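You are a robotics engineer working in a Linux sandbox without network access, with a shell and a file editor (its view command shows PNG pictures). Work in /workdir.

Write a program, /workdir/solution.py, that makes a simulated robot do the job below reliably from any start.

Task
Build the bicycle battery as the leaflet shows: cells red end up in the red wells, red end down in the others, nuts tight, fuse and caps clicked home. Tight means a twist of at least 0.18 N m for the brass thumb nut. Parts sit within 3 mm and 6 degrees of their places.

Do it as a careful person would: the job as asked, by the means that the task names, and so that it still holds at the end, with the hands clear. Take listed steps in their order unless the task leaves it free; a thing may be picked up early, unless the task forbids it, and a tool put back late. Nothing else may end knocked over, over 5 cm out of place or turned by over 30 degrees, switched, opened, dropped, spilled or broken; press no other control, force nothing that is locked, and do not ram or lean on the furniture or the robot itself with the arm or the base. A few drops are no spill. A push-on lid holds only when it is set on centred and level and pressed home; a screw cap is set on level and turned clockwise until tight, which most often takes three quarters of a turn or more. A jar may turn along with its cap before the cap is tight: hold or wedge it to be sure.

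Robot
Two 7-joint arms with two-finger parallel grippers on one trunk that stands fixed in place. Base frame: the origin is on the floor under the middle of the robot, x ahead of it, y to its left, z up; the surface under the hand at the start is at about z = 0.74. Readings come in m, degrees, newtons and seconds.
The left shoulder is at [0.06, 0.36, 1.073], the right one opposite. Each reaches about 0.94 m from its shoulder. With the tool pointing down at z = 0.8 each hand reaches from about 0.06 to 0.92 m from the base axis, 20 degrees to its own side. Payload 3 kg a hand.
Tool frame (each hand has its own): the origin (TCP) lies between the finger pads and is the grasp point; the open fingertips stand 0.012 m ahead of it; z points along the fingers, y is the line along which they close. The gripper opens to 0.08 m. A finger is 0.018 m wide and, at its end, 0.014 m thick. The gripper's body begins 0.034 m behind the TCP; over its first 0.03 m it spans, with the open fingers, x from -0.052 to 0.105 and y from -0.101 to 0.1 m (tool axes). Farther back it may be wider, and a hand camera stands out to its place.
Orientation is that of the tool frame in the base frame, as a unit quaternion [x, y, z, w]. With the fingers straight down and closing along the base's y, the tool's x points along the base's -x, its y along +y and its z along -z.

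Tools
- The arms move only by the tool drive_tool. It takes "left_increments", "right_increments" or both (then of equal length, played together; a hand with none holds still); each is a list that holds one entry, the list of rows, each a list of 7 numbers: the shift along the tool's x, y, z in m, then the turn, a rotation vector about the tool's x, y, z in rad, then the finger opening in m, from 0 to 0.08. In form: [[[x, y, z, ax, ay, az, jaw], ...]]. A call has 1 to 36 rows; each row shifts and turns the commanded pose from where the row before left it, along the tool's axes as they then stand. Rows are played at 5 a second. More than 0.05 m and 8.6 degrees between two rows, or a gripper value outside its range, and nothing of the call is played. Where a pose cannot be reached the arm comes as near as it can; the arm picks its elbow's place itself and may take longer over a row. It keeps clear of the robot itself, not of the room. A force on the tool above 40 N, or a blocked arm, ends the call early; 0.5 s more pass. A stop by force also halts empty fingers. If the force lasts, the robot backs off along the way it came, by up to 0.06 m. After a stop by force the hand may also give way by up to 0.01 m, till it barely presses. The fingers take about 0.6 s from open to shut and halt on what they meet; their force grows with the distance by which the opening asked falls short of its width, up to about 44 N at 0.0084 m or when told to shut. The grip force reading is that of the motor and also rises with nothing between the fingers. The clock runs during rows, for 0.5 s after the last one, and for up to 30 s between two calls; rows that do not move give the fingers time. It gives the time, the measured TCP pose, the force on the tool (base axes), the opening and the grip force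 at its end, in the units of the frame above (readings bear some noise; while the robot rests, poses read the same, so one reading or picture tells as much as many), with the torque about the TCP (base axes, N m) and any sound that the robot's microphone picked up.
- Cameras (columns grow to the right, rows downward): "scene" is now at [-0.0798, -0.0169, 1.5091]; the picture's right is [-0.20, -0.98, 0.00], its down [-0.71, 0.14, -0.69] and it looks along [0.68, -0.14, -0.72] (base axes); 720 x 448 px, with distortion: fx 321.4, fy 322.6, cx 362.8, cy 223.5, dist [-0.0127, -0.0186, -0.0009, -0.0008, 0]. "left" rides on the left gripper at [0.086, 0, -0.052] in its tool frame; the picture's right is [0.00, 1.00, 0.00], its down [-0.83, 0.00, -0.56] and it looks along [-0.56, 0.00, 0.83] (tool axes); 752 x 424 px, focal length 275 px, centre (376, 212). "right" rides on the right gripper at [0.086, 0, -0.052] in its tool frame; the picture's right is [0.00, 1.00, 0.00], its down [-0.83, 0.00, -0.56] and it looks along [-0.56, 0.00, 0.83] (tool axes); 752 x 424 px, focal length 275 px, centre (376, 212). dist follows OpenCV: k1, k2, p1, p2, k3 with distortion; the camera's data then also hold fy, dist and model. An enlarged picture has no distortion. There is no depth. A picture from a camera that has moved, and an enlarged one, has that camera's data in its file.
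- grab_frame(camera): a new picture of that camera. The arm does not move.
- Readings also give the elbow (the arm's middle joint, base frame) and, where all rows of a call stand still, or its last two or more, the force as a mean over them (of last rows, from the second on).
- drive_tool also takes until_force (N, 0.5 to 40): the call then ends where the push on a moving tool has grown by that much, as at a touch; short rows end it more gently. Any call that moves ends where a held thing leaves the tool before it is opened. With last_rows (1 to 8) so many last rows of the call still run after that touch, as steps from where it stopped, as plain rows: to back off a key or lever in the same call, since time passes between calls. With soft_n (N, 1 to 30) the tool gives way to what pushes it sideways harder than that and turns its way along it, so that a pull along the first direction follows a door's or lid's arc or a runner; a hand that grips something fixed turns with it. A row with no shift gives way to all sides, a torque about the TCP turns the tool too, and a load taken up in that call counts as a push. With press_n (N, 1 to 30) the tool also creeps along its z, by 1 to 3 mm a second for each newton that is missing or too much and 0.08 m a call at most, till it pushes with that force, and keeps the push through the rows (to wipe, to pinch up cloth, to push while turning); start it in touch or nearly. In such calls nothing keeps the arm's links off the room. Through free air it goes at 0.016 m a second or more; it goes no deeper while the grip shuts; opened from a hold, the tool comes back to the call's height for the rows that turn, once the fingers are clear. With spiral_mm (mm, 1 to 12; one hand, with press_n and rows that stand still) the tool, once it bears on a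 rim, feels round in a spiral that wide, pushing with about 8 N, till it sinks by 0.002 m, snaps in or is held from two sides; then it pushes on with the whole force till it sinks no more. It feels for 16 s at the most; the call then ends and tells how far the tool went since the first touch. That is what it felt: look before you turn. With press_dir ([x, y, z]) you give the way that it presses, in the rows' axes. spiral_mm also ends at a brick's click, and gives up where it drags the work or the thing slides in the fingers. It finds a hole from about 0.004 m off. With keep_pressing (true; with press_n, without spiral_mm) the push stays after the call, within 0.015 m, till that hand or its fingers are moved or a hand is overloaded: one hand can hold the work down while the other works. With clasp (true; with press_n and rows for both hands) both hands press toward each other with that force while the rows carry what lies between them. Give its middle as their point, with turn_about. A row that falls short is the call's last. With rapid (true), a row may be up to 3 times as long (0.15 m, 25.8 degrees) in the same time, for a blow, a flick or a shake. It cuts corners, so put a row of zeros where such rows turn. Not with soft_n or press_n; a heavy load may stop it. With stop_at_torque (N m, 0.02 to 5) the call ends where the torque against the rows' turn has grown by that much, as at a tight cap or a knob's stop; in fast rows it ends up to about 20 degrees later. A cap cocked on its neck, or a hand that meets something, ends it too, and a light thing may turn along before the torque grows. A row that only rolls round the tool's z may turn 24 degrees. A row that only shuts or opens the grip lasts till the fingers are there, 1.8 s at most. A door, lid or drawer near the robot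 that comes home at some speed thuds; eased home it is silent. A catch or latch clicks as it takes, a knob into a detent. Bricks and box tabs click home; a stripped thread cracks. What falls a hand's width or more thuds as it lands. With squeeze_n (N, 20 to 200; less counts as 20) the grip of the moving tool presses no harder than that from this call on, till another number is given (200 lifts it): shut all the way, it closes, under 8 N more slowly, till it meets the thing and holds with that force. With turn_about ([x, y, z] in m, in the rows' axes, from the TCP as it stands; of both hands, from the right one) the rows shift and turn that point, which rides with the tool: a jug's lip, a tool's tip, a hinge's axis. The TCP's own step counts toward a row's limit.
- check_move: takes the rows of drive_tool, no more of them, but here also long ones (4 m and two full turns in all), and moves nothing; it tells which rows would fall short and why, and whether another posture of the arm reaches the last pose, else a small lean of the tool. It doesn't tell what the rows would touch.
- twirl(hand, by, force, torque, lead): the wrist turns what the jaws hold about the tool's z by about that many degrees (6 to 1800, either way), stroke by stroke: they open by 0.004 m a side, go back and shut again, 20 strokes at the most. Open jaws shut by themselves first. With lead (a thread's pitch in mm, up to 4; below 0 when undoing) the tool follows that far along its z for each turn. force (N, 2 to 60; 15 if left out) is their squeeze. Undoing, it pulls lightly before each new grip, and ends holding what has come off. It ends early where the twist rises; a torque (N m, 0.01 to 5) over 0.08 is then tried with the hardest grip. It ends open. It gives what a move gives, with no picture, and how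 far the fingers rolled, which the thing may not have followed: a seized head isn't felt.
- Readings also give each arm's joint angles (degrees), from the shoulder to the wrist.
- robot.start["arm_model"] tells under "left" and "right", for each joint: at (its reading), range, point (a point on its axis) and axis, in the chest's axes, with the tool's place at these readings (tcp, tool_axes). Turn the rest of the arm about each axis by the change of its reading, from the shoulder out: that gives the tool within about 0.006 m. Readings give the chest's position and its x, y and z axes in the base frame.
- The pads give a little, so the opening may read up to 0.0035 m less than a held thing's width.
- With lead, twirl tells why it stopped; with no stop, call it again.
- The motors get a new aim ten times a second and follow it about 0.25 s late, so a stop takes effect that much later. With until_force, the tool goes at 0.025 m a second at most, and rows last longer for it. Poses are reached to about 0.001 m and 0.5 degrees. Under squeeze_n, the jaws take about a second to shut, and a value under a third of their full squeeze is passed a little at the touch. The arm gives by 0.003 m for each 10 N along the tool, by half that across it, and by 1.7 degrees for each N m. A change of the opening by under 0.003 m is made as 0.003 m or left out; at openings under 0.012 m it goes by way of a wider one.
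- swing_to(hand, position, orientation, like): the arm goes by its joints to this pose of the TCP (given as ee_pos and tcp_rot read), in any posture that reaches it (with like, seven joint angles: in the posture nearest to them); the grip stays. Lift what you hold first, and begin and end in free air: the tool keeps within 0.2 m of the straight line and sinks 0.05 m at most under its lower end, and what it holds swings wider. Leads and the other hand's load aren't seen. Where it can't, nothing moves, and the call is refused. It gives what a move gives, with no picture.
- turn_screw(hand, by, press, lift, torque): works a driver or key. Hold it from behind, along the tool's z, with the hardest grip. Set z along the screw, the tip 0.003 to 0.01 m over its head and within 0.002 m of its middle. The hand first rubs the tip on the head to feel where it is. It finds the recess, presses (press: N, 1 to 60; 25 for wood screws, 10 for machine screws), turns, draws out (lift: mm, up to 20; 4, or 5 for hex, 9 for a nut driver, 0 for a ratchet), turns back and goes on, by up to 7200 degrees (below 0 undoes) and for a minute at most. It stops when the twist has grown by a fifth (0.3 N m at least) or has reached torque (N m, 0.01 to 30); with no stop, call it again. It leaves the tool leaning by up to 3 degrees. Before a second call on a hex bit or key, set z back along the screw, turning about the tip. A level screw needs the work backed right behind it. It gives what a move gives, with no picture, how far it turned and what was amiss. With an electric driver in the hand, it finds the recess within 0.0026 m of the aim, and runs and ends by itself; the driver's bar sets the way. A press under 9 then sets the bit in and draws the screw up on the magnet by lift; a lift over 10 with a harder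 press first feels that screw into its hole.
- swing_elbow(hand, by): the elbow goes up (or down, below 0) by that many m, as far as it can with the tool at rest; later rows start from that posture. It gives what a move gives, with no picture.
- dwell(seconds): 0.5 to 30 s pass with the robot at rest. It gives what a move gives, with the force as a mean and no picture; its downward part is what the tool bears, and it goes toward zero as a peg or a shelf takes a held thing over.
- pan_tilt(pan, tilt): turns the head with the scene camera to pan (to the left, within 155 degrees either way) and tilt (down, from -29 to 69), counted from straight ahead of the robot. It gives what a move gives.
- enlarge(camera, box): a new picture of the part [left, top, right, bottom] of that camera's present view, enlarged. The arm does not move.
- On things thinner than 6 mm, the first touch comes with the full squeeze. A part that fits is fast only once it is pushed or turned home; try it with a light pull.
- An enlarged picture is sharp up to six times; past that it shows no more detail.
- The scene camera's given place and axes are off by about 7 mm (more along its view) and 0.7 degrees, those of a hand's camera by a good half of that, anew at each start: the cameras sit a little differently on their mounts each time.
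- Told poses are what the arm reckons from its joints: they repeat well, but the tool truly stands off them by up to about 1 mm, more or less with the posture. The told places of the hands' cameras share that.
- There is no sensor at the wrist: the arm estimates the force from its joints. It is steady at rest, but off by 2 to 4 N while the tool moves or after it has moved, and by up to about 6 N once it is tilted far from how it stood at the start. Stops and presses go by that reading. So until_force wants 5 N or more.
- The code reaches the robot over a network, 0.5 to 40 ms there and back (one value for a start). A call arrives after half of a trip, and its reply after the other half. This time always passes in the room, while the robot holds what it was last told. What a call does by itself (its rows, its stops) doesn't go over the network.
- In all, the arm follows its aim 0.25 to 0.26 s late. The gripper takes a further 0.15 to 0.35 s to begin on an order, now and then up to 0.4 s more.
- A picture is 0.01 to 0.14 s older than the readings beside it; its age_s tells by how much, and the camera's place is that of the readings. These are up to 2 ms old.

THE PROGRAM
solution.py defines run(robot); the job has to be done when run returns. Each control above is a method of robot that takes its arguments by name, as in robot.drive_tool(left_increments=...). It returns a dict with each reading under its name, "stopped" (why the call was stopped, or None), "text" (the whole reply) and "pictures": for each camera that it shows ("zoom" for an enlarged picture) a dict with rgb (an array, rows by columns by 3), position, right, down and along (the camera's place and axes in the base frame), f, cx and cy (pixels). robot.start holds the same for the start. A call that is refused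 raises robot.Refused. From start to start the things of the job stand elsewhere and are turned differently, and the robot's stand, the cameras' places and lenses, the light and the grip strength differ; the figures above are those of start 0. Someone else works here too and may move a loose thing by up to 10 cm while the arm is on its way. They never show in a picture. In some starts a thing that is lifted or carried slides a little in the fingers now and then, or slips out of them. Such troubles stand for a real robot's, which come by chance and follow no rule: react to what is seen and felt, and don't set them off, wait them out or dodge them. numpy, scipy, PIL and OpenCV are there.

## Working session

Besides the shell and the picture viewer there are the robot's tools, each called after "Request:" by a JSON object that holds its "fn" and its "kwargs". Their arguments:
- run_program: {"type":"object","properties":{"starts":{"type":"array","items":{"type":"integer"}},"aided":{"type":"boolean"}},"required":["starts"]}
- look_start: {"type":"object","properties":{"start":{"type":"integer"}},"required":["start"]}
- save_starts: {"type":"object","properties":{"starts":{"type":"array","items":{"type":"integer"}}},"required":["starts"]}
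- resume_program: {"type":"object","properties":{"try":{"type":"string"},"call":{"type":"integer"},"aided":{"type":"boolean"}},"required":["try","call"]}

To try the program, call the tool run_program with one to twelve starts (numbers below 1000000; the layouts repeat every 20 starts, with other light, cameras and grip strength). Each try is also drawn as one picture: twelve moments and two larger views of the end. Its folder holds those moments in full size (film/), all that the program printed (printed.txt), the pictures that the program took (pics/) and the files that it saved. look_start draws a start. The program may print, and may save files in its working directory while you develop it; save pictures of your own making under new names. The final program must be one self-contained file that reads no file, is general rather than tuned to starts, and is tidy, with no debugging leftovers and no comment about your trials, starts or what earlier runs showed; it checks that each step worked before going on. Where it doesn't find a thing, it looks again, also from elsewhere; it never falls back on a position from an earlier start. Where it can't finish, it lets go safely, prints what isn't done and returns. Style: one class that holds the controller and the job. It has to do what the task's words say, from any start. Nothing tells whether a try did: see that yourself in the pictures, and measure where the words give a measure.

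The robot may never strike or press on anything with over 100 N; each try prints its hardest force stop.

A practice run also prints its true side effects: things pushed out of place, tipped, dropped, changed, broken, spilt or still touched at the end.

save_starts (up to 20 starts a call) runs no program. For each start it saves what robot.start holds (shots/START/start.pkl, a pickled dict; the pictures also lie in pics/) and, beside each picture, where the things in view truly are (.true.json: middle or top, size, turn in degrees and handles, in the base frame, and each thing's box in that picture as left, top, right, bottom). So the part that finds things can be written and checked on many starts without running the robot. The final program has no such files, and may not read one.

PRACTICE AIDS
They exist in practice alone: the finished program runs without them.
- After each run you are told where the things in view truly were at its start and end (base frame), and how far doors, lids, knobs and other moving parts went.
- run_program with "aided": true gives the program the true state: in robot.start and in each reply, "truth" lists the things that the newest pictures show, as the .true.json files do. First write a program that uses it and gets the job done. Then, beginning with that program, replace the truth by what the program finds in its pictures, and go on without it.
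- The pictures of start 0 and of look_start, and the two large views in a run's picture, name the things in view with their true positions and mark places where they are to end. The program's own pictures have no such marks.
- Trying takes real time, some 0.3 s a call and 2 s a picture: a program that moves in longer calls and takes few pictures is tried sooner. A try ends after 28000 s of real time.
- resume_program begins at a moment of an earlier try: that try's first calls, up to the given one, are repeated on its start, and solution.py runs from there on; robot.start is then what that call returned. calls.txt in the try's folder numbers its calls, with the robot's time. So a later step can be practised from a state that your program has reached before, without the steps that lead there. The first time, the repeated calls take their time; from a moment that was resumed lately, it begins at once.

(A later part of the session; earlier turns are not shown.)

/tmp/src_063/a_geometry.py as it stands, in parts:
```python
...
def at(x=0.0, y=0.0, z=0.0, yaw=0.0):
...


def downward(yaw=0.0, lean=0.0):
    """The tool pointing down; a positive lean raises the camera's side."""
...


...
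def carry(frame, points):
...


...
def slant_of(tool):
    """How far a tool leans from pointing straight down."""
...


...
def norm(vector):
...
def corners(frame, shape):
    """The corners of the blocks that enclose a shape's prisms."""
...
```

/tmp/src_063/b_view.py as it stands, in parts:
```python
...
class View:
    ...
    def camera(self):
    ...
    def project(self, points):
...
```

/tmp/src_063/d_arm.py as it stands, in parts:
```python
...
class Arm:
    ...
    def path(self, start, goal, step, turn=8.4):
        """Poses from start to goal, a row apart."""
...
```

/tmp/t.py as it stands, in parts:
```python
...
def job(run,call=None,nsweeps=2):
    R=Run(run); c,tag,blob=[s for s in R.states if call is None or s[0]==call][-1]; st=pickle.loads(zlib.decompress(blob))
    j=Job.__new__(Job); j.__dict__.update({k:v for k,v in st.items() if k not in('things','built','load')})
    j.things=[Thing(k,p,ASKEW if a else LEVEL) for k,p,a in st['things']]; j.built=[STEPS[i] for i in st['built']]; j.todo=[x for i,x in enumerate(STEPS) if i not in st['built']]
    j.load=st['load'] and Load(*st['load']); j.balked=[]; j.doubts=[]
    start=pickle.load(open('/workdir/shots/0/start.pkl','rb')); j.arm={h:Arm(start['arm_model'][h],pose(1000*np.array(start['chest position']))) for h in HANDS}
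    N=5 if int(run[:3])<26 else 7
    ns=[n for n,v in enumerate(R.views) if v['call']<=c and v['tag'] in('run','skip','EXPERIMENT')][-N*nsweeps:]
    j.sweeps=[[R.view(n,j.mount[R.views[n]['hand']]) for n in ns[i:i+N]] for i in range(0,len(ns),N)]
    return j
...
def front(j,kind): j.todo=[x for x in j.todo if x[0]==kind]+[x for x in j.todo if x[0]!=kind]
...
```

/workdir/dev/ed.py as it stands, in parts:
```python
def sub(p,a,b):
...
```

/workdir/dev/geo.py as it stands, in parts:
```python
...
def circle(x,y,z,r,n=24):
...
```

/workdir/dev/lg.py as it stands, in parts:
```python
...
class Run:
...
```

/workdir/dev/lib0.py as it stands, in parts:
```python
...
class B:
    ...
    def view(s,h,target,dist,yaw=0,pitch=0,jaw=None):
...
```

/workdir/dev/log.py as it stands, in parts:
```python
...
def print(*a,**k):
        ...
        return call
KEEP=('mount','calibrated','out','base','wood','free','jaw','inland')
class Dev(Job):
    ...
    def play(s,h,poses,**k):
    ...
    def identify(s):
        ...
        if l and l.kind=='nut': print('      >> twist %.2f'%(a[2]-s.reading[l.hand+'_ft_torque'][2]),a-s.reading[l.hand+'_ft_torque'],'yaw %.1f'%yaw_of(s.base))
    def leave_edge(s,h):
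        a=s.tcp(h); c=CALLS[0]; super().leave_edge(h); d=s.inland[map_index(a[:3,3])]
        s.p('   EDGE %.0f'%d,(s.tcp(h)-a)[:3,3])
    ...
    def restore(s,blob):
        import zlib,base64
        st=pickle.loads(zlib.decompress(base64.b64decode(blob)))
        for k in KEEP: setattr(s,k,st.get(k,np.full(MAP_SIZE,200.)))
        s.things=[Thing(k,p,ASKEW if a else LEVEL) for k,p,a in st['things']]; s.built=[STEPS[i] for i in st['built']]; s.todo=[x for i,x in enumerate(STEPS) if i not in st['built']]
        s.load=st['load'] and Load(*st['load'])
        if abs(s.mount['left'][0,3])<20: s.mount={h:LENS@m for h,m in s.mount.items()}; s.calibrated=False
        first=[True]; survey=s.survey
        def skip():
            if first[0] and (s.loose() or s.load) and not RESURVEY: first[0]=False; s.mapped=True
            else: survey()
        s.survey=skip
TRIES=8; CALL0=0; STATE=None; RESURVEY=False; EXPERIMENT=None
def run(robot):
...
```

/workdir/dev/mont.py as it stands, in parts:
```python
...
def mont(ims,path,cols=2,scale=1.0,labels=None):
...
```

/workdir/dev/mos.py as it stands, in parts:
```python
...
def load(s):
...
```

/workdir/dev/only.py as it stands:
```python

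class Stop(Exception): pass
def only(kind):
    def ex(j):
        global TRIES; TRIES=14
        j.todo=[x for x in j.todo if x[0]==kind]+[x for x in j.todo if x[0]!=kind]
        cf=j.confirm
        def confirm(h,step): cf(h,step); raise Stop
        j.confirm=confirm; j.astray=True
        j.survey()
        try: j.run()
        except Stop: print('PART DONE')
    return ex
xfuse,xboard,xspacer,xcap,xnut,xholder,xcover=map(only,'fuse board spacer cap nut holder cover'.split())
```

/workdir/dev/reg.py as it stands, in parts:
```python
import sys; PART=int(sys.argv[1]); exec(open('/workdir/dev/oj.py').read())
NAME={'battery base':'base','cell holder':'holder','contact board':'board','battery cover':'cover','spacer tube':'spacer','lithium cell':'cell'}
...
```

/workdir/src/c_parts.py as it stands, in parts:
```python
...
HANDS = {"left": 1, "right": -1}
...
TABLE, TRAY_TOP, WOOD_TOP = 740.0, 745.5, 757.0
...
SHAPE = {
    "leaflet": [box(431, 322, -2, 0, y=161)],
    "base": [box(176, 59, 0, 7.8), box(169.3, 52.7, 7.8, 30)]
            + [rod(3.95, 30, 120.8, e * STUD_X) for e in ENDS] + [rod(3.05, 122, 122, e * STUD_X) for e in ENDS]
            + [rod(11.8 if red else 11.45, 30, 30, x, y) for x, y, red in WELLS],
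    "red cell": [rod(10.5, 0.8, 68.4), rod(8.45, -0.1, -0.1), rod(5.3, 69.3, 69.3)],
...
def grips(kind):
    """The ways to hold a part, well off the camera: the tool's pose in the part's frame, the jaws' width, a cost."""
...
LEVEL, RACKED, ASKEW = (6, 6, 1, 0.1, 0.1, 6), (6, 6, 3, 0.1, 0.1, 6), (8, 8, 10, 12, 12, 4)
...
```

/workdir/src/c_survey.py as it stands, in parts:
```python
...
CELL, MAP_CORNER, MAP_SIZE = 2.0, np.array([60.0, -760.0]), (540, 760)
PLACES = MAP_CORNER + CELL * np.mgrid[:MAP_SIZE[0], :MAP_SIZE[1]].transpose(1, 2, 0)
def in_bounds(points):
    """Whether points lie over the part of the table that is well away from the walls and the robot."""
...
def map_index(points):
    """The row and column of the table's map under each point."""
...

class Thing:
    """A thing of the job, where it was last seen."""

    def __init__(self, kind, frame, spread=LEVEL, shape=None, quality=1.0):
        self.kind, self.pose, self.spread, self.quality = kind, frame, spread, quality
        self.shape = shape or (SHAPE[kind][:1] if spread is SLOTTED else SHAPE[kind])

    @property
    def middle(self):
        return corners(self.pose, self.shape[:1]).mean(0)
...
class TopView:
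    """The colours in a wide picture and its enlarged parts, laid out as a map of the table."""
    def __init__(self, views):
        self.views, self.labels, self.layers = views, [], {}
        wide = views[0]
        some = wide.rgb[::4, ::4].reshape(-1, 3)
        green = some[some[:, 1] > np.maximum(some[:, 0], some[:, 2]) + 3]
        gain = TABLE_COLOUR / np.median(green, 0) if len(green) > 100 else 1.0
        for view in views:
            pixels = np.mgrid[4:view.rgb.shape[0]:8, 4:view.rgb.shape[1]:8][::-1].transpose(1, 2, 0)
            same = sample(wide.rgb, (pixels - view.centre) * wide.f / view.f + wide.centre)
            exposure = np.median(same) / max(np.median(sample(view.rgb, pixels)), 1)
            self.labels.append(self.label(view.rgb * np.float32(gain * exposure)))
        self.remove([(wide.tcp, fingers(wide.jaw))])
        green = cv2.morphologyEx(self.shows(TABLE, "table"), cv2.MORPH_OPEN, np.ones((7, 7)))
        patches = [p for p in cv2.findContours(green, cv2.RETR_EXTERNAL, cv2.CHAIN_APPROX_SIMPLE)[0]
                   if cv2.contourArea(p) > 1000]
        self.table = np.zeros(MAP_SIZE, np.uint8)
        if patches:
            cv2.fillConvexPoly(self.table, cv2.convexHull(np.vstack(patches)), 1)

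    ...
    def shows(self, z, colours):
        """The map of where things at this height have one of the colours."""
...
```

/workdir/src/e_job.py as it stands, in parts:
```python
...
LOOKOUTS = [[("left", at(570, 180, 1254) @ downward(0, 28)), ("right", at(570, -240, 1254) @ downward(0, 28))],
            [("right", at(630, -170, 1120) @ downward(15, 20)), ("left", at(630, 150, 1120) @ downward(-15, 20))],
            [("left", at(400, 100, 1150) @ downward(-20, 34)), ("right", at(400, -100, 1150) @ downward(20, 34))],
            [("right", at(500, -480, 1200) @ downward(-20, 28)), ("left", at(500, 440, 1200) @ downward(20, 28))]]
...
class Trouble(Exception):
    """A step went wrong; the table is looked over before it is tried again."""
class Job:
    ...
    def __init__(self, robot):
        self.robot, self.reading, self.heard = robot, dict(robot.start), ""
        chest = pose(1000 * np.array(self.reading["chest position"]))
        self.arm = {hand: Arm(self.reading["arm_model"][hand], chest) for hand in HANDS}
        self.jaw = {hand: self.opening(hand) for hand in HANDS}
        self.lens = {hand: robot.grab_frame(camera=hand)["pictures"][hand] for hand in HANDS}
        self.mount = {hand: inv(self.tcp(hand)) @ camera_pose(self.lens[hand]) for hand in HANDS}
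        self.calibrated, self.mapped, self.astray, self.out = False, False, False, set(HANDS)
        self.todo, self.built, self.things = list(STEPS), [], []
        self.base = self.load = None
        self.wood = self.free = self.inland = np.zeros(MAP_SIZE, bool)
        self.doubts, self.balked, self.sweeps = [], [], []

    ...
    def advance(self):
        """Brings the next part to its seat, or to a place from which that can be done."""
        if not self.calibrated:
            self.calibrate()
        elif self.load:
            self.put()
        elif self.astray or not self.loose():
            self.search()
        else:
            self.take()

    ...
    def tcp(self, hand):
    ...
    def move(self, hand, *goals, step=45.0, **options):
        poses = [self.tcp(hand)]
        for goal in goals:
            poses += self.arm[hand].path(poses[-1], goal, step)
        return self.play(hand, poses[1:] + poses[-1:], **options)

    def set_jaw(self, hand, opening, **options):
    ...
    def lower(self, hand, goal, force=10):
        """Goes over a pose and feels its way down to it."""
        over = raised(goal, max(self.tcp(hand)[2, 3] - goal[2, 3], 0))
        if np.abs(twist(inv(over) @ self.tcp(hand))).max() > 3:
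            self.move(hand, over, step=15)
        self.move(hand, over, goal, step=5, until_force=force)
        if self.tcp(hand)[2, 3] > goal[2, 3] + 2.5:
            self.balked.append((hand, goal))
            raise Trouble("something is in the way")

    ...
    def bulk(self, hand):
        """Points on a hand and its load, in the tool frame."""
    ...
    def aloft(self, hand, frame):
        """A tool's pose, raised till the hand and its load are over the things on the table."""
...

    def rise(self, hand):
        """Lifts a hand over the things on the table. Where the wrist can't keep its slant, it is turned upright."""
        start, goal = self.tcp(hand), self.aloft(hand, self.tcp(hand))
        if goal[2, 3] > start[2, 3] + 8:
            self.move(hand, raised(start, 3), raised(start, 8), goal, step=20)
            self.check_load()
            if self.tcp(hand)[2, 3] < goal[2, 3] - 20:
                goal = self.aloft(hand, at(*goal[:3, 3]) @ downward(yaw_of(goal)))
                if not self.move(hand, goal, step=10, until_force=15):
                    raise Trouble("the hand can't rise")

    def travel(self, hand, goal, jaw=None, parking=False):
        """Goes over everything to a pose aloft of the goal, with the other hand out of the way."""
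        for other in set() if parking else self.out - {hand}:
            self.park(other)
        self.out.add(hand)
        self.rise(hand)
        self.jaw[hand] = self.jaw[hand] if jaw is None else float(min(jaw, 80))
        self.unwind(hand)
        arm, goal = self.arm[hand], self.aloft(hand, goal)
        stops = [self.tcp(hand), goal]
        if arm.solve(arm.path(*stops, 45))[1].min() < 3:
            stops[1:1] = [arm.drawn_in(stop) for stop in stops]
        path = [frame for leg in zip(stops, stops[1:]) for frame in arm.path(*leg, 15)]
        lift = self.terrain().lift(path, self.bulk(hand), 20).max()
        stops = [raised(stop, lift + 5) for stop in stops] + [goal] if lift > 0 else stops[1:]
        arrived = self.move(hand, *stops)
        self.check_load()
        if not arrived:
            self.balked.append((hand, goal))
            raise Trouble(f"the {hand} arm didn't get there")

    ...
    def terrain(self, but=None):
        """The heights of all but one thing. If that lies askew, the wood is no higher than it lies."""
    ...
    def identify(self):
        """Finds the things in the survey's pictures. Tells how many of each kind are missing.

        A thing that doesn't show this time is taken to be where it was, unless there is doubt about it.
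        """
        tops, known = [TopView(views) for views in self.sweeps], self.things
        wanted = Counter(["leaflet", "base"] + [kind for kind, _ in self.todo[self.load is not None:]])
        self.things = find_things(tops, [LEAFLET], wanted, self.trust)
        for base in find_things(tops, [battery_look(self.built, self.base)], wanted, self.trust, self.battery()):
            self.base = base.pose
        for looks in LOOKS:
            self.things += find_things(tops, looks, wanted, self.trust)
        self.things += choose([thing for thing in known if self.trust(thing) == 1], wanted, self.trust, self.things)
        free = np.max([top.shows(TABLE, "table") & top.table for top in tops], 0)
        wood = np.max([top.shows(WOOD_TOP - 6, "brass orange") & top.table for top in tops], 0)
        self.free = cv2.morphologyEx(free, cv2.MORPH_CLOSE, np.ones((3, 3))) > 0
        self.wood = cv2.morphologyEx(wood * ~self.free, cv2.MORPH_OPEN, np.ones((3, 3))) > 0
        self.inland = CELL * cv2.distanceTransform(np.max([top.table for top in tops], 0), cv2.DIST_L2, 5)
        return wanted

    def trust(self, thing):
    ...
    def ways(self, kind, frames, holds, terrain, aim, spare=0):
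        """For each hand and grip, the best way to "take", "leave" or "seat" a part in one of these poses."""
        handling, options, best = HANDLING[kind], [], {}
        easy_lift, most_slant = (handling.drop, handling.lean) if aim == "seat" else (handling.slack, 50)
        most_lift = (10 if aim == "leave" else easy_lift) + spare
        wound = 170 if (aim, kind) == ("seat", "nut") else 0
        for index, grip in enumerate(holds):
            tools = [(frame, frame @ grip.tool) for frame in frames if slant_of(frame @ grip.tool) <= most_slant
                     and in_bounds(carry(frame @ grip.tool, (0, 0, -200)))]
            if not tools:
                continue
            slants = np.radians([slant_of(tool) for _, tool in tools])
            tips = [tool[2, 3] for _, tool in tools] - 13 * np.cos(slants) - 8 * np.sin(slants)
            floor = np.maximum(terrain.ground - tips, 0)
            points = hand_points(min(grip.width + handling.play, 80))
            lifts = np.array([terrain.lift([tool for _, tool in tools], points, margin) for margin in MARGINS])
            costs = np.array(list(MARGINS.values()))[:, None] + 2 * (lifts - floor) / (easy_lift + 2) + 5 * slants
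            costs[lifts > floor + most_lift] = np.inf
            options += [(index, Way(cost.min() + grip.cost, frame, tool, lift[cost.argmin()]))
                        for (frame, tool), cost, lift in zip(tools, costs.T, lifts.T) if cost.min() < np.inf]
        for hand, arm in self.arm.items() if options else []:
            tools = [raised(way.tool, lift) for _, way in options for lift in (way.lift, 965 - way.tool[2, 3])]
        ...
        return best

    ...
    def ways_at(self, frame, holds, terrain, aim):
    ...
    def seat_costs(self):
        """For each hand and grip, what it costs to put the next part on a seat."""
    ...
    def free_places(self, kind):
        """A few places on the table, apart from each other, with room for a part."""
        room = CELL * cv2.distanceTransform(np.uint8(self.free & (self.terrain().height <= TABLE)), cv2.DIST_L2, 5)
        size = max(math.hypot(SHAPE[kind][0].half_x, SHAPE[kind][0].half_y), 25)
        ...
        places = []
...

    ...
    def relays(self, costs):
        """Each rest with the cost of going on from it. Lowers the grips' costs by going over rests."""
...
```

```bash
cd /workdir; cp dev/oj.py /tmp/t.py; cat >> /tmp/t.py <<'E'
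R=Run('065_start1012'); ns=[n for n,v in enumerate(R.views) if 909<=v['call']<=950]
for n in ns: 
    v=R.views[n]
    if v['f']<300: print(n,v['call'],v['hand'],v['tcp'][:3,3])
ws=[n for n in ns if R.views[n]['f']<300][:2]
ims=[]
for n in ws:
    v=R.view(n); im=u8(v); u=v.project(np.array([848,517,745.])); cv2.circle(im,(int(u[0]),int(u[1])),8,(255,0,255),2); ims.append(im)
ims.append(cv2.resize(cv2.imread('/workdir/runs/065_start1012/film/11_1503s.png')[...,::-1],(752,424)))
mont(ims,'/workdir/v/a.png',cols=2)
E
python3 /tmp/t.py
```

```text
196 913 left [ 571.7  180.7 1253.4]
203 922 right [ 570.4 -240.6 1255.2]
210 932 left [ 566.8  180.7 1252.1]
217 943 right [ 570.1 -240.4 1254. ]
```

View /workdir/v/a.png

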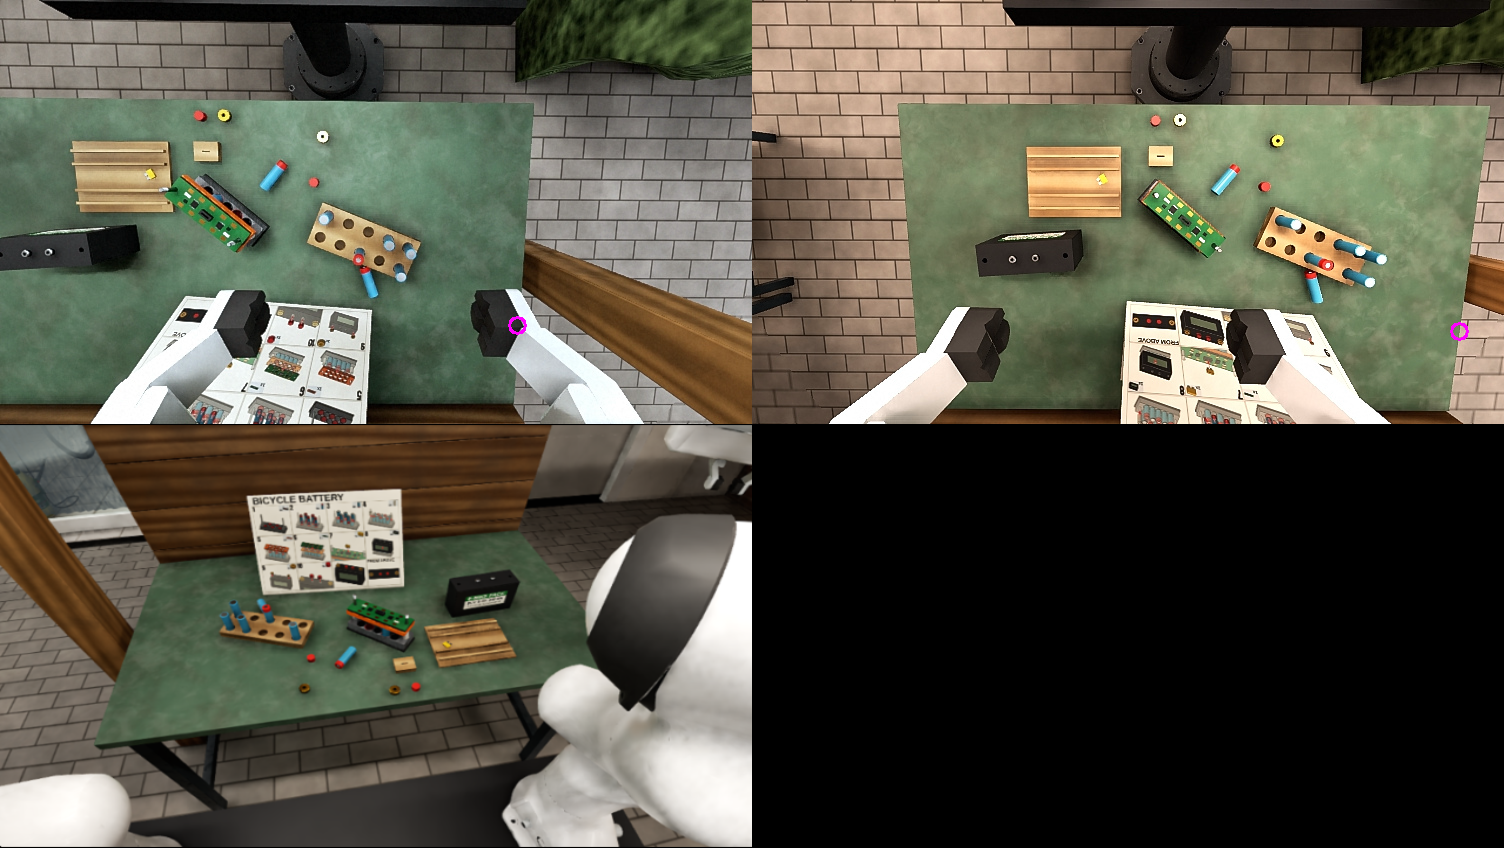

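```bash
cd /workdir; cp dev/oj.py /tmp/t.py; cat >> /tmp/t.py <<'E'
import os
seen={}
for d in sorted(glob.glob('/workdir/runs/0[5-6]*_start1??'),reverse=True):
    s=int(d.split('start')[1]); 
    if s%20 in seen or not os.path.exists(d+'/log.pkl'): continue
    R=Run(os.path.basename(d))
    if not R.states or R.views[0]['call']>20: continue
    st=pickle.loads(zlib.decompress(R.states[0][2]))
    if 'inland' not in st: continue
    pts=PLACES[st['inland']>0].astype(np.float32); (cx,cy),(w,h),a=cv2.minAreaRect(pts); B=cv2.boxPoints(((cx,cy),(w,h),a))
    B=B[np.lexsort((B[:,1],B[:,0]>cx))]
    ys=[corners(p,SHAPE[k][:1]).mean(0) for k,p,_ in st['things'] if k!='leaflet']
    inl=[st['inland'][map_index(y)] for y in ys]
    seen[s%20]=(d,B,max(y[1] for y in ys),min(y[1] for y in ys),max(y[0] for y in ys))
for k in sorted(seen): print(k,seen[k][0][-12:],seen[k][1].round().astype(int).tolist(),'%.0f %.0f xmax %.0f'%seen[k][2:])
# post from two views
R=Run('065_start1012')
def line(v,a,b):
    c=v.camera; r=[c[:3,:3]@np.r_[(np.array(p)-v.centre)/v.f,1] for p in (a,b)]; n=np.cross(*r); return n[:2]/norm(n[:2]), c[:2,3], n[2]/norm(n)
v=R.view(196); print(line(v,(526,240),(752,325)),line(v,(523,290),(700,424)))
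v2=R.view(203); print(line(v2,(718,256),(752,252)),line(v2,(716,281),(752,290)))
E
python3 /tmp/t.py
```

```text
0 060_start180 [[405, -762], [400, 478], [1103, -759], [1098, 480]] 178 -458 xmax 773
1 060_start181 [[298, -722], [298, 524], [994, -722], [994, 524]] 294 -432 xmax 756
2 053_start162 [[302, -760], [302, 470], [1000, -760], [1000, 470]] 216 -491 xmax 675
3 053_start183 [[292, -572], [292, 672], [994, -572], [994, 672]] 487 -200 xmax 655
4 053_start164 [[340, -670], [340, 596], [1050, -670], [1050, 596]] 330 -383 xmax 825
6 053_start166 [[394, -630], [394, 626], [1090, -630], [1090, 626]] 407 -331 xmax 841
7 053_start167 [[224, -682], [224, 580], [948, -682], [948, 580]] 302 -416 xmax 626
8 060_start168 [[393, -629], [398, 621], [1090, -633], [1096, 618]] 451 -324 xmax 840
9 060_start169 [[288, -585], [283, 673], [1005, -582], [1000, 676]] 429 -313 xmax 733
10 053_start170 [[300, -633], [286, 616], [1002, -625], [988, 624]] 377 -371 xmax 758
11 060_start171 [[396, -674], [396, 586], [1096, -674], [1096, 586]] 343 -362 xmax 792
12 060_start172 [[346, -728], [346, 526], [1050, -728], [1050, 526]] 259 -431 xmax 709
13 060_start173 [[294, -620], [294, 630], [994, -620], [994, 630]] 354 -353 xmax 663
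14 053_start174 [[224, -728], [224, 758], [1002, -728], [1002, 758]] 225 -424 xmax 662
15 060_start175 [[398, -574], [398, 680], [1090, -574], [1090, 680]] 396 -301 xmax 769
16 060_start176 [[346, -620], [346, 640], [1054, -620], [1054, 640]] 343 -375 xmax 707
17 060_start177 [[352, -726], [352, 526], [1048, -726], [1048, 526]] 253 -406 xmax 655
18 060_start178 [[400, -718], [400, 544], [1098, -718], [1098, 544]] 253 -358 xmax 771
19 060_start179 [[290, -626], [290, 630], [994, -626], [994, 630]] 442 -298 xmax 706
(array([ 0.94, -0.34]), array([520.6 , 181.49]), np.float64(0.0032153108224915166)) (array([ 0.8 , -0.59]), array([520.6 , 181.49]), np.float64(-0.014576287801946272))
(array([0.99, 0.13]), array([ 516.61, -236.74]), np.float64(0.3884493717755515)) (array([ 0.97, -0.24]), array([ 516.61, -236.74]), np.float64(0.04466991961580347))
```

```bash
cd /workdir; cp dev/oj.py /tmp/t.py; cat >> /tmp/t.py <<'E'
R=Run('064_start1005'); ws=[n for n,v in enumerate(R.views) if v['f']<300 and 628<v['call']<=679 and v['hand']=='left']
st=pickle.loads(zlib.decompress(R.states[0][2])); pts=PLACES[st['inland']>0]; print(pts.min(0),pts.max(0))
ims=[]
for n in ws[:4]:
    v=R.view(n,st['mount']['left']); print(n,v.tcp[:3,3],v.camera[:3,3])
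    # project on z=1000 plane
    xs,ys=np.meshgrid(np.arange(1100,340,-2.),np.arange(1000,240,-2.),indexing='ij')
    im=u8(v); U=v.project(np.stack([xs,ys,0*xs+900],-1).reshape(-1,3)).reshape(*xs.shape,2).astype(np.float32)
    w=cv2.remap(im,U[...,0],U[...,1],cv2.INTER_LINEAR)
    for k in range(0,380,50): w[k,:]=(0,255,255); w[:,k]=(0,255,255)
    ims.append(w)
mont(ims,'/workdir/v/a.png',cols=4)
E
python3 /tmp/t.py
```

```text
[ 400. -702.] [1104.  578.]
353 [ 629.4  149.5 1118.2] [ 567.84  165.95 1196.32]
360 [ 399.3  100.2 1151. ] [ 358.06  115.68 1241.68]
381 [ 500.8  439.9 1199.5] [ 451.29  421.65 1285.4 ]
```

View /workdir/v/a.png

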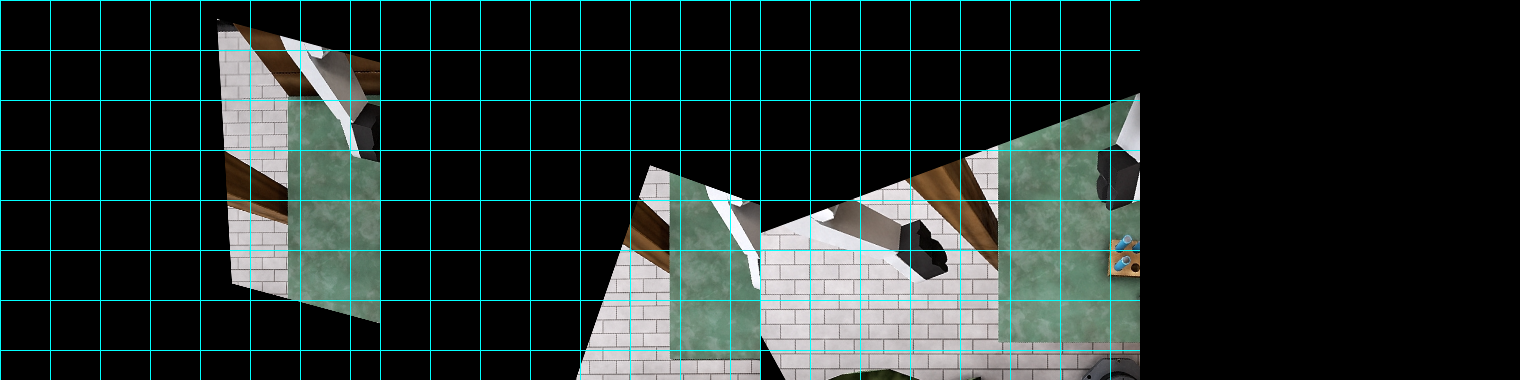

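```bash
cd /workdir; cp dev/oj.py /tmp/t.py; cat >> /tmp/t.py <<'E'
import os
from multiprocessing import Pool
def one(d):
    L=pickle.load(open(d+'/log.pkl','rb')); out=[]
    for c,t,b in L['states']:
        if t!='identify': continue
        st=pickle.loads(zlib.decompress(b))
        if 'inland' not in st: return d,[]
        p=PLACES[st['inland']>0]; e=p.max(0)-p.min(0); out.append((c,int(e[0]),int(e[1]),int(p[:,1].max())))
    return d,out
ds=[d for d in sorted(glob.glob('/workdir/runs/0[56]*_start*')) if os.path.exists(d+'/log.pkl')]
n=0
with Pool(4) as P:
    for d,out in P.imap(one,ds):
        n+=len(out); bad=[o for o in out if not(680<o[1]<730 and 1200<o[2]<1290)]
        if bad: print(d[-14:],len(out),len(bad),bad[:4])
print(n)
E
nproc; python3 /tmp/t.py
```

```text
2
s/053_start174 3 3 [(20, 778, 1486, 758), (47, 778, 1478, 758), (374, 782, 1478, 758)]
s/055_start161 5 3 [(810, 700, 808, 82), (819, 700, 810, 82), (828, 700, 810, 82)]
622
```

```bash
cd /workdir; cp dev/oj.py /tmp/t.py; cat >> /tmp/t.py <<'E'
j=job('053_start174',20); ims=[]
for views in j.sweeps:
    top=TopView(views); green = cv2.morphologyEx(top.shows(TABLE, "table"), cv2.MORPH_OPEN, np.ones((7, 7)))
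    ims+=[u8(views[0]),cv2.resize(np.dstack([green*255,top.table*120,green*0])[::-1,::-1],(752,424))]
mont(ims,'/workdir/v/a.png',cols=2,scale=.7)
E
python3 /tmp/t.py
```

```text
(no output)
```

View /workdir/v/a.png

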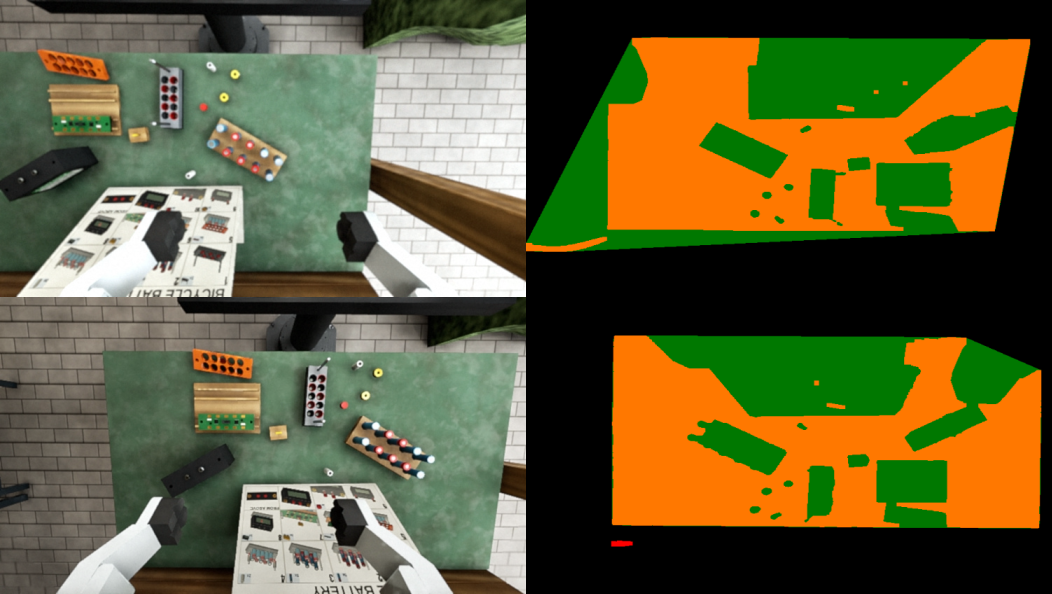

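```bash
cd /workdir; cp -r src /tmp/src_066; cat > /tmp/e.py <<'E'
exec(open('/workdir/dev/ed.py').read())
sub(S,'cv2.MORPH_OPEN, np.ones((7, 7)))','cv2.MORPH_OPEN, np.ones((15, 15)))')
sub(S,'cv2.contourArea(p) > 1000','cv2.contourArea(p) > 2500')
sub(S,'''class Thing:
''','''def depths(area):
    """For each place of the map, how far it lies within an area."""
    return CELL * cv2.distanceTransform(np.uint8(area), cv2.DIST_L2, 5)


class Thing:
''')
sub(J,'''        self.inland = CELL * cv2.distanceTransform(np.max([top.table for top in tops], 0), cv2.DIST_L2, 5)
        return wanted
''','''        if not self.calibrated:
            table = np.max([top.table for top in tops], 0)
            in_front = PLACES[..., 0] < PLACES[table.any(1).argmax(), 0, 0] + 280
            self.inland, self.leeway = depths(table), depths(table | in_front)
        return wanted
''')
sub(J,'room = CELL * cv2.distanceTransform(np.uint8(self.free & (self.terrain().height <= TABLE)), cv2.DIST_L2, 5)','room = depths(self.free & (self.terrain().height <= TABLE))')
sub(J,'''        self.wood = self.free = self.inland = np.zeros(MAP_SIZE, bool)
''','''        self.wood = self.free = np.zeros(MAP_SIZE, bool)
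        self.inland = self.leeway = np.full(MAP_SIZE, np.inf)
''')
sub(J,'''    def rise(self, hand):''','''    def has_leeway(self, tool):
        """Whether the hand and the wrist keep clear of all that may stand beside the table or behind it."""
        return self.leeway[map_index(carry(tool, [(0, 0, -50), (0, 0, -200)]))].min() > 110

    def kept_in(self, tool):
        """A tool's pose, drawn toward the middle of the table till it has leeway."""
        tools = (at(*share * ((450, 0) - tool[:2, 3])) @ tool for share in np.arange(0, 1, 0.03))
        return next(filter(self.has_leeway, tools), tool)

    def rise(self, hand):''')
sub(J,'''        arm, goal = self.arm[hand], self.aloft(hand, goal)
''','''        arm, goal = self.arm[hand], self.aloft(hand, self.kept_in(goal))
''')
sub(J,'''        path = [frame for leg in zip(stops, stops[1:]) for frame in arm.path(*leg, 15)]
        lift = self.terrain().lift(path, self.bulk(hand), 20).max()
''','''        if not all(map(self.has_leeway, arm.tour(stops, 30))):
            stops[1:] = map(self.kept_in, arm.tour(stops, 30))
        lift = self.terrain().lift(arm.tour(stops, 15), self.bulk(hand), 20).max()
''')
sub(J,'''        poses = [self.tcp(hand)]
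        for goal in goals:
            poses += self.arm[hand].path(poses[-1], goal, step)
        return self.play(hand, poses[1:] + poses[-1:], **options)
''','''        poses = self.arm[hand].tour([self.tcp(hand), *goals], step)
        return self.play(hand, poses + poses[-1:], **options)
''')
s=open(A).read().rstrip('\n')+'''

    def tour(self, stops, step):
        """Poses from the first stop through all the others, a row apart."""
        return [frame for leg in zip(stops, stops[1:]) for frame in self.path(*leg, step)]


'''
open(A,'w').write(s)
sub(J,'''                     and in_bounds(carry(frame @ grip.tool, (0, 0, -200)))]''','''                     and in_bounds(carry(frame @ grip.tool, (0, 0, -200))) and self.has_leeway(frame @ grip.tool)]''')
sub(J,'''            self.balked.append((hand, goal))
            raise Trouble("something is in the way")''','''            self.balked += product(HANDS, (goal, goal @ at(yaw=180)))
            raise Trouble("something is in the way")''')
sub('/workdir/dev/log.py',"'jaw','inland')","'jaw','inland','leeway')")
sub('/workdir/dev/log.py',"        s.things=[Thing(k,p,ASKEW","        if 'leeway' not in st: t=s.inland>0; s.leeway=depths(t|(PLACES[...,0]<PLACES[t.any(1).argmax(),0,0]+280))\n        s.things=[Thing(k,p,ASKEW")
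sub('/workdir/dev/log.py',"    def leave_edge(s,h):","    def kept_in(s,t):\n        r=super().kept_in(t)\n        if norm(r-t)>1: print('      KEPT',t[:3,3].round(),(r-t)[:2,3].round())\n        return r\n    def leave_edge(s,h):")
sub('/workdir/dev/oj.py',"    start=pickle","    if 'leeway' not in st and 'inland' in st: t=j.inland>0; j.leeway=depths(t|(PLACES[...,0]<PLACES[t.any(1).argmax(),0,0]+280))\n    start=pickle")
E
python3 /tmp/e.py; ./mk; tail -c 200 /tmp/src_066/d_arm.py | cat -A | tail -4; cp dev/oj.py /tmp/t.py; cat >> /tmp/t.py <<'E'
j=job('053_start174',20); j.calibrated=False; j.identify(); p=PLACES[j.inland>0]; print(p.min(0),p.max(0))
j=job('064_start1012',608); f=[t for t in j.things if t.kind=='fuse'][0]; front(j,'fuse'); onward=j.seat_costs(); holds=grips('fuse'); j.relays(onward)
picks=j.ways_at(f.pose,holds,j.terrain(f),'take')
for k,w in sorted(picks.items(),key=lambda i:i[1].cost+onward.get(i[0],np.inf)): print(k,'%.0f+%.0f'%(w.cost,onward.get(k,np.inf)),'jawline %.0f'%(math.degrees(math.atan2(w.tool[1,1],w.tool[0,1]))%180),'slant %.0f'%slant_of(w.tool),end=' | ')
print()
for run in ('053_start162','060_start180','060_start181','053_start167'):
    j=job(run); 
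    print(run,[[(j.kept_in(t)-t)[:2,3].round().tolist() for h,t in L] for L in LOOKOUTS],[j.has_leeway(at(330,s*560,1280)@downward(s*30)) for s in (1,-1)])
E
python3 /tmp/t.py
```

```text
            poses[-1][:3, 3] = start[:3, 3] + share * shift$
        return poses$
$
$
[ 298. -728.] [1002.  522.]
('left', 5) 16+48 jawline 29 slant 4 | ('left', 12) 17+49 jawline 29 slant 4 | ('right', 5) 17+50 jawline 29 slant 4 | ('right', 6) 17+49 jawline 29 slant 4 | ('right', 12) 18+51 jawline 29 slant 4 | ('left', 6) 19+50 jawline 29 slant 4 | ('right', 11) 18+50 jawline 29 slant 4 | ('left', 11) 20+51 jawline 29 slant 4 | ('right', 41) 19+51 jawline 119 slant 4 | ('right', 42) 19+51 jawline 119 slant 4 | ('right', 14) 19+52 jawline 29 slant 16 | ('right', 13) 19+52 jawline 29 slant 16 | ('left', 41) 20+52 jawline 119 slant 4 | ('left', 42) 20+52 jawline 119 slant 4 | ('right', 39) 21+53 jawline 119 slant 21 | ('right', 44) 21+53 jawline 119 slant 21 | ('left', 40) 22+54 jawline 119 slant 20 | ('left', 43) 22+54 jawline 119 slant 20 | ('right', 40) 24+53 jawline 119 slant 20 | ('right', 43) 24+53 jawline 119 slant 20 | ('left', 39) 24+54 jawline 119 slant 21 | ('left', 44) 24+54 jawline 119 slant 21 | ('right', 29) 24+55 jawline 141 slant 4 | ('right', 17) 24+56 jawline 7 slant 4 | ('right', 27) 25+57 jawline 141 slant 22 | ('right', 19) 25+58 jawline 7 slant 16 | ('left', 28) 26+58 jawline 97 slant 21 | ('right', 31) 26+57 jawline 141 slant 18 | ('right', 15) 26+58 jawline 7 slant 24 | ('left', 29) 27+56 jawline 141 slant 4 | ('right', 26) 25+58 jawline 7 slant 16 | ('left', 27) 26+58 jawline 141 slant 22 | ('left', 33) 26+58 jawline 97 slant 21 | ('right', 28) 28+57 jawline 97 slant 21 | ('right', 33) 31+59 jawline 97 slant 21 | 
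053_start162 [[[0.0, 0.0], [0.0, 0.0]], [[0.0, 0.0], [0.0, 0.0]], [[0.0, 0.0], [0.0, 0.0]], [[0.0, 0.0], [-12.0, -106.0]]] [np.True_, np.True_]
060_start180 [[[0.0, 0.0], [0.0, 0.0]], [[0.0, 0.0], [0.0, 0.0]], [[0.0, 0.0], [0.0, 0.0]], [[0.0, 0.0], [-6.0, -53.0]]] [np.True_, np.True_]
060_start181 [[[0.0, 0.0], [0.0, 0.0]], [[0.0, 0.0], [0.0, 0.0]], [[0.0, 0.0], [0.0, 0.0]], [[0.0, 0.0], [-8.0, -66.0]]] [np.True_, np.True_]
053_start167 [[[0.0, 0.0], [0.0, 0.0]], [[0.0, 0.0], [0.0, 0.0]], [[0.0, 0.0], [0.0, 0.0]], [[0.0, 0.0], [-2.0, -13.0]]] [np.True_, np.True_]
```

```bash
cd /workdir; python3 dev/states.py 064_start1012:601:xfuse; ./mk dev/log.py dev/only.py /tmp/state.py
```

```text
/workdir/runs/064_start1012 601 990.8
```

Request:
{"fn": "resume_program", "kwargs": {"try": "064_start1012", "call": 601, "aided": true}}

```text
start 1012: the program ran to its end; ended at 1444 s after 284 calls; force stops 0; side effects: none; picture: runs/067_start1012/film.png
truly, at the start (base frame, m): battery base middle [0.586, -0.131, 0.801], turned 49.0 degrees; lithium cell middle [0.611, 0.129, 0.78], turned -112.0 degrees; lithium cell middle [0.662, 0.257, 0.78], turned -112.0 degrees; lithium cell middle [0.674, 0.153, 0.78], turned -112.0 degrees; lithium cell middle [0.645, 0.215, 0.78], turned -112.0 degrees; lithium cell middle [0.657, 0.111, 0.78], turned -112.0 degrees; lithium cell middle [0.708, 0.239, 0.78], turned -112.0 degrees; lithium cell middle [0.628, 0.172, 0.78], turned -112.0 degrees; lithium cell middle [0.64, 0.068, 0.78], turned -112.0 degrees; lithium cell middle [0.691, 0.196, 0.78], turned -112.0 degrees; lithium cell middle [0.594, 0.086, 0.78], turned -112.0 degrees; cell holder middle [0.402, -0.378, 0.746], turned 96.0 degrees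; contact board middle [0.561, -0.35, 0.765], turned -90.0 degrees; battery cover middle [0.653, -0.425, 0.797], turned -86.0 degrees; spacer tube middle [0.476, -0.06, 0.758], turned 99.0 degrees; spacer tube middle [0.433, 0.144, 0.758], turned -49.0 degrees
truly, at the end (base frame, m): battery base middle [0.585, -0.131, 0.801], turned 50.0 degrees; lithium cell middle [0.558, -0.142, 0.783], turned -122.0 degrees; lithium cell middle [0.662, 0.257, 0.78], turned -112.0 degrees; lithium cell middle [0.674, 0.153, 0.78], turned -112.0 degrees; lithium cell middle [0.645, 0.215, 0.78], turned -112.0 degrees; lithium cell middle [0.508, -0.031, 0.751], turned -129.0 degrees; lithium cell middle [0.708, 0.239, 0.78], turned -112.0 degrees; lithium cell middle [0.741, 0.173, 0.75], turned -72.0 degrees; lithium cell middle [0.594, 0.086, 0.78], turned -111.0 degrees; cell holder middle [0.584, -0.131, 0.812], turned -130.0 degrees; contact board middle [0.585, -0.131, 0.826], turned 50.0 degrees; battery cover middle [0.653, -0.425, 0.797], turned -86.0 degrees; spacer tube middle [0.537, -0.187, 0.788], turned 73.0 degrees; blade fuse middle [0.586, -0.131, 0.837], turned -130.0 degrees; brass thumb nut middle [0.427, 0.075, 0.746], turned -84.0 degrees; brass thumb nut middle [0.385, -0.13, 0.746], turned -140.0 degrees
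PART DONE
```

```bash
cd /workdir; grep -E "^[a-z ]+: |NUDGE|ROOM|GRASP|SET DOWN|INSERT|DONE|KEPT|CRASH" runs/067_start1012/log.txt | cut -c1-150
```

```text
[1027s c628] NUDGE fuse [ 507.8  -287.83  744.58]
[1027s c628] ROOM fuse [ 507.8  -287.83  744.58]
fuse: no hand can take it
fuse: it is not where it was seen
fuse: something is in the way
fuse: something is in the way
fuse: it is not where it was seen
fuse: something is in the way
fuse: it is not where it was seen
fuse: it is not where it was seen
[1336s c826] GRASP fuse right at [ 505.7  -288.85  750.4 ] tilt 91 slant 20 grip [ 0.  0. 10.] q [-25.  34.  38. 149.  40. -20. -65.]
[1341s c829] SET DOWN fuse
[1374s c839] GRASP fuse right at [435.1  240.52 741.27] tilt 90 slant 45 grip [ 0.    0.   17.89] q [ 60.  70.  16.  57. -56.  84. -45.]
[1378s c842] INSERT fuse [0. 0.] cost 7.0 lift 3.8 slant 45 held [-10.94   0.08   7.77]
[1444s c885] DONE fuse 8 base [ 583.9  -131.02] 50.0
PART DONE
```

```bash
cd /workdir; sed -i 's/^TRIES=8; CALL0/TRIES=14; CALL0/' dev/log.py; ./mk dev/log.py; cp -r src /tmp/src_068; awk 'length>120 {print FILENAME": "FNR}' src/*.py
```

```text
(no output)
```

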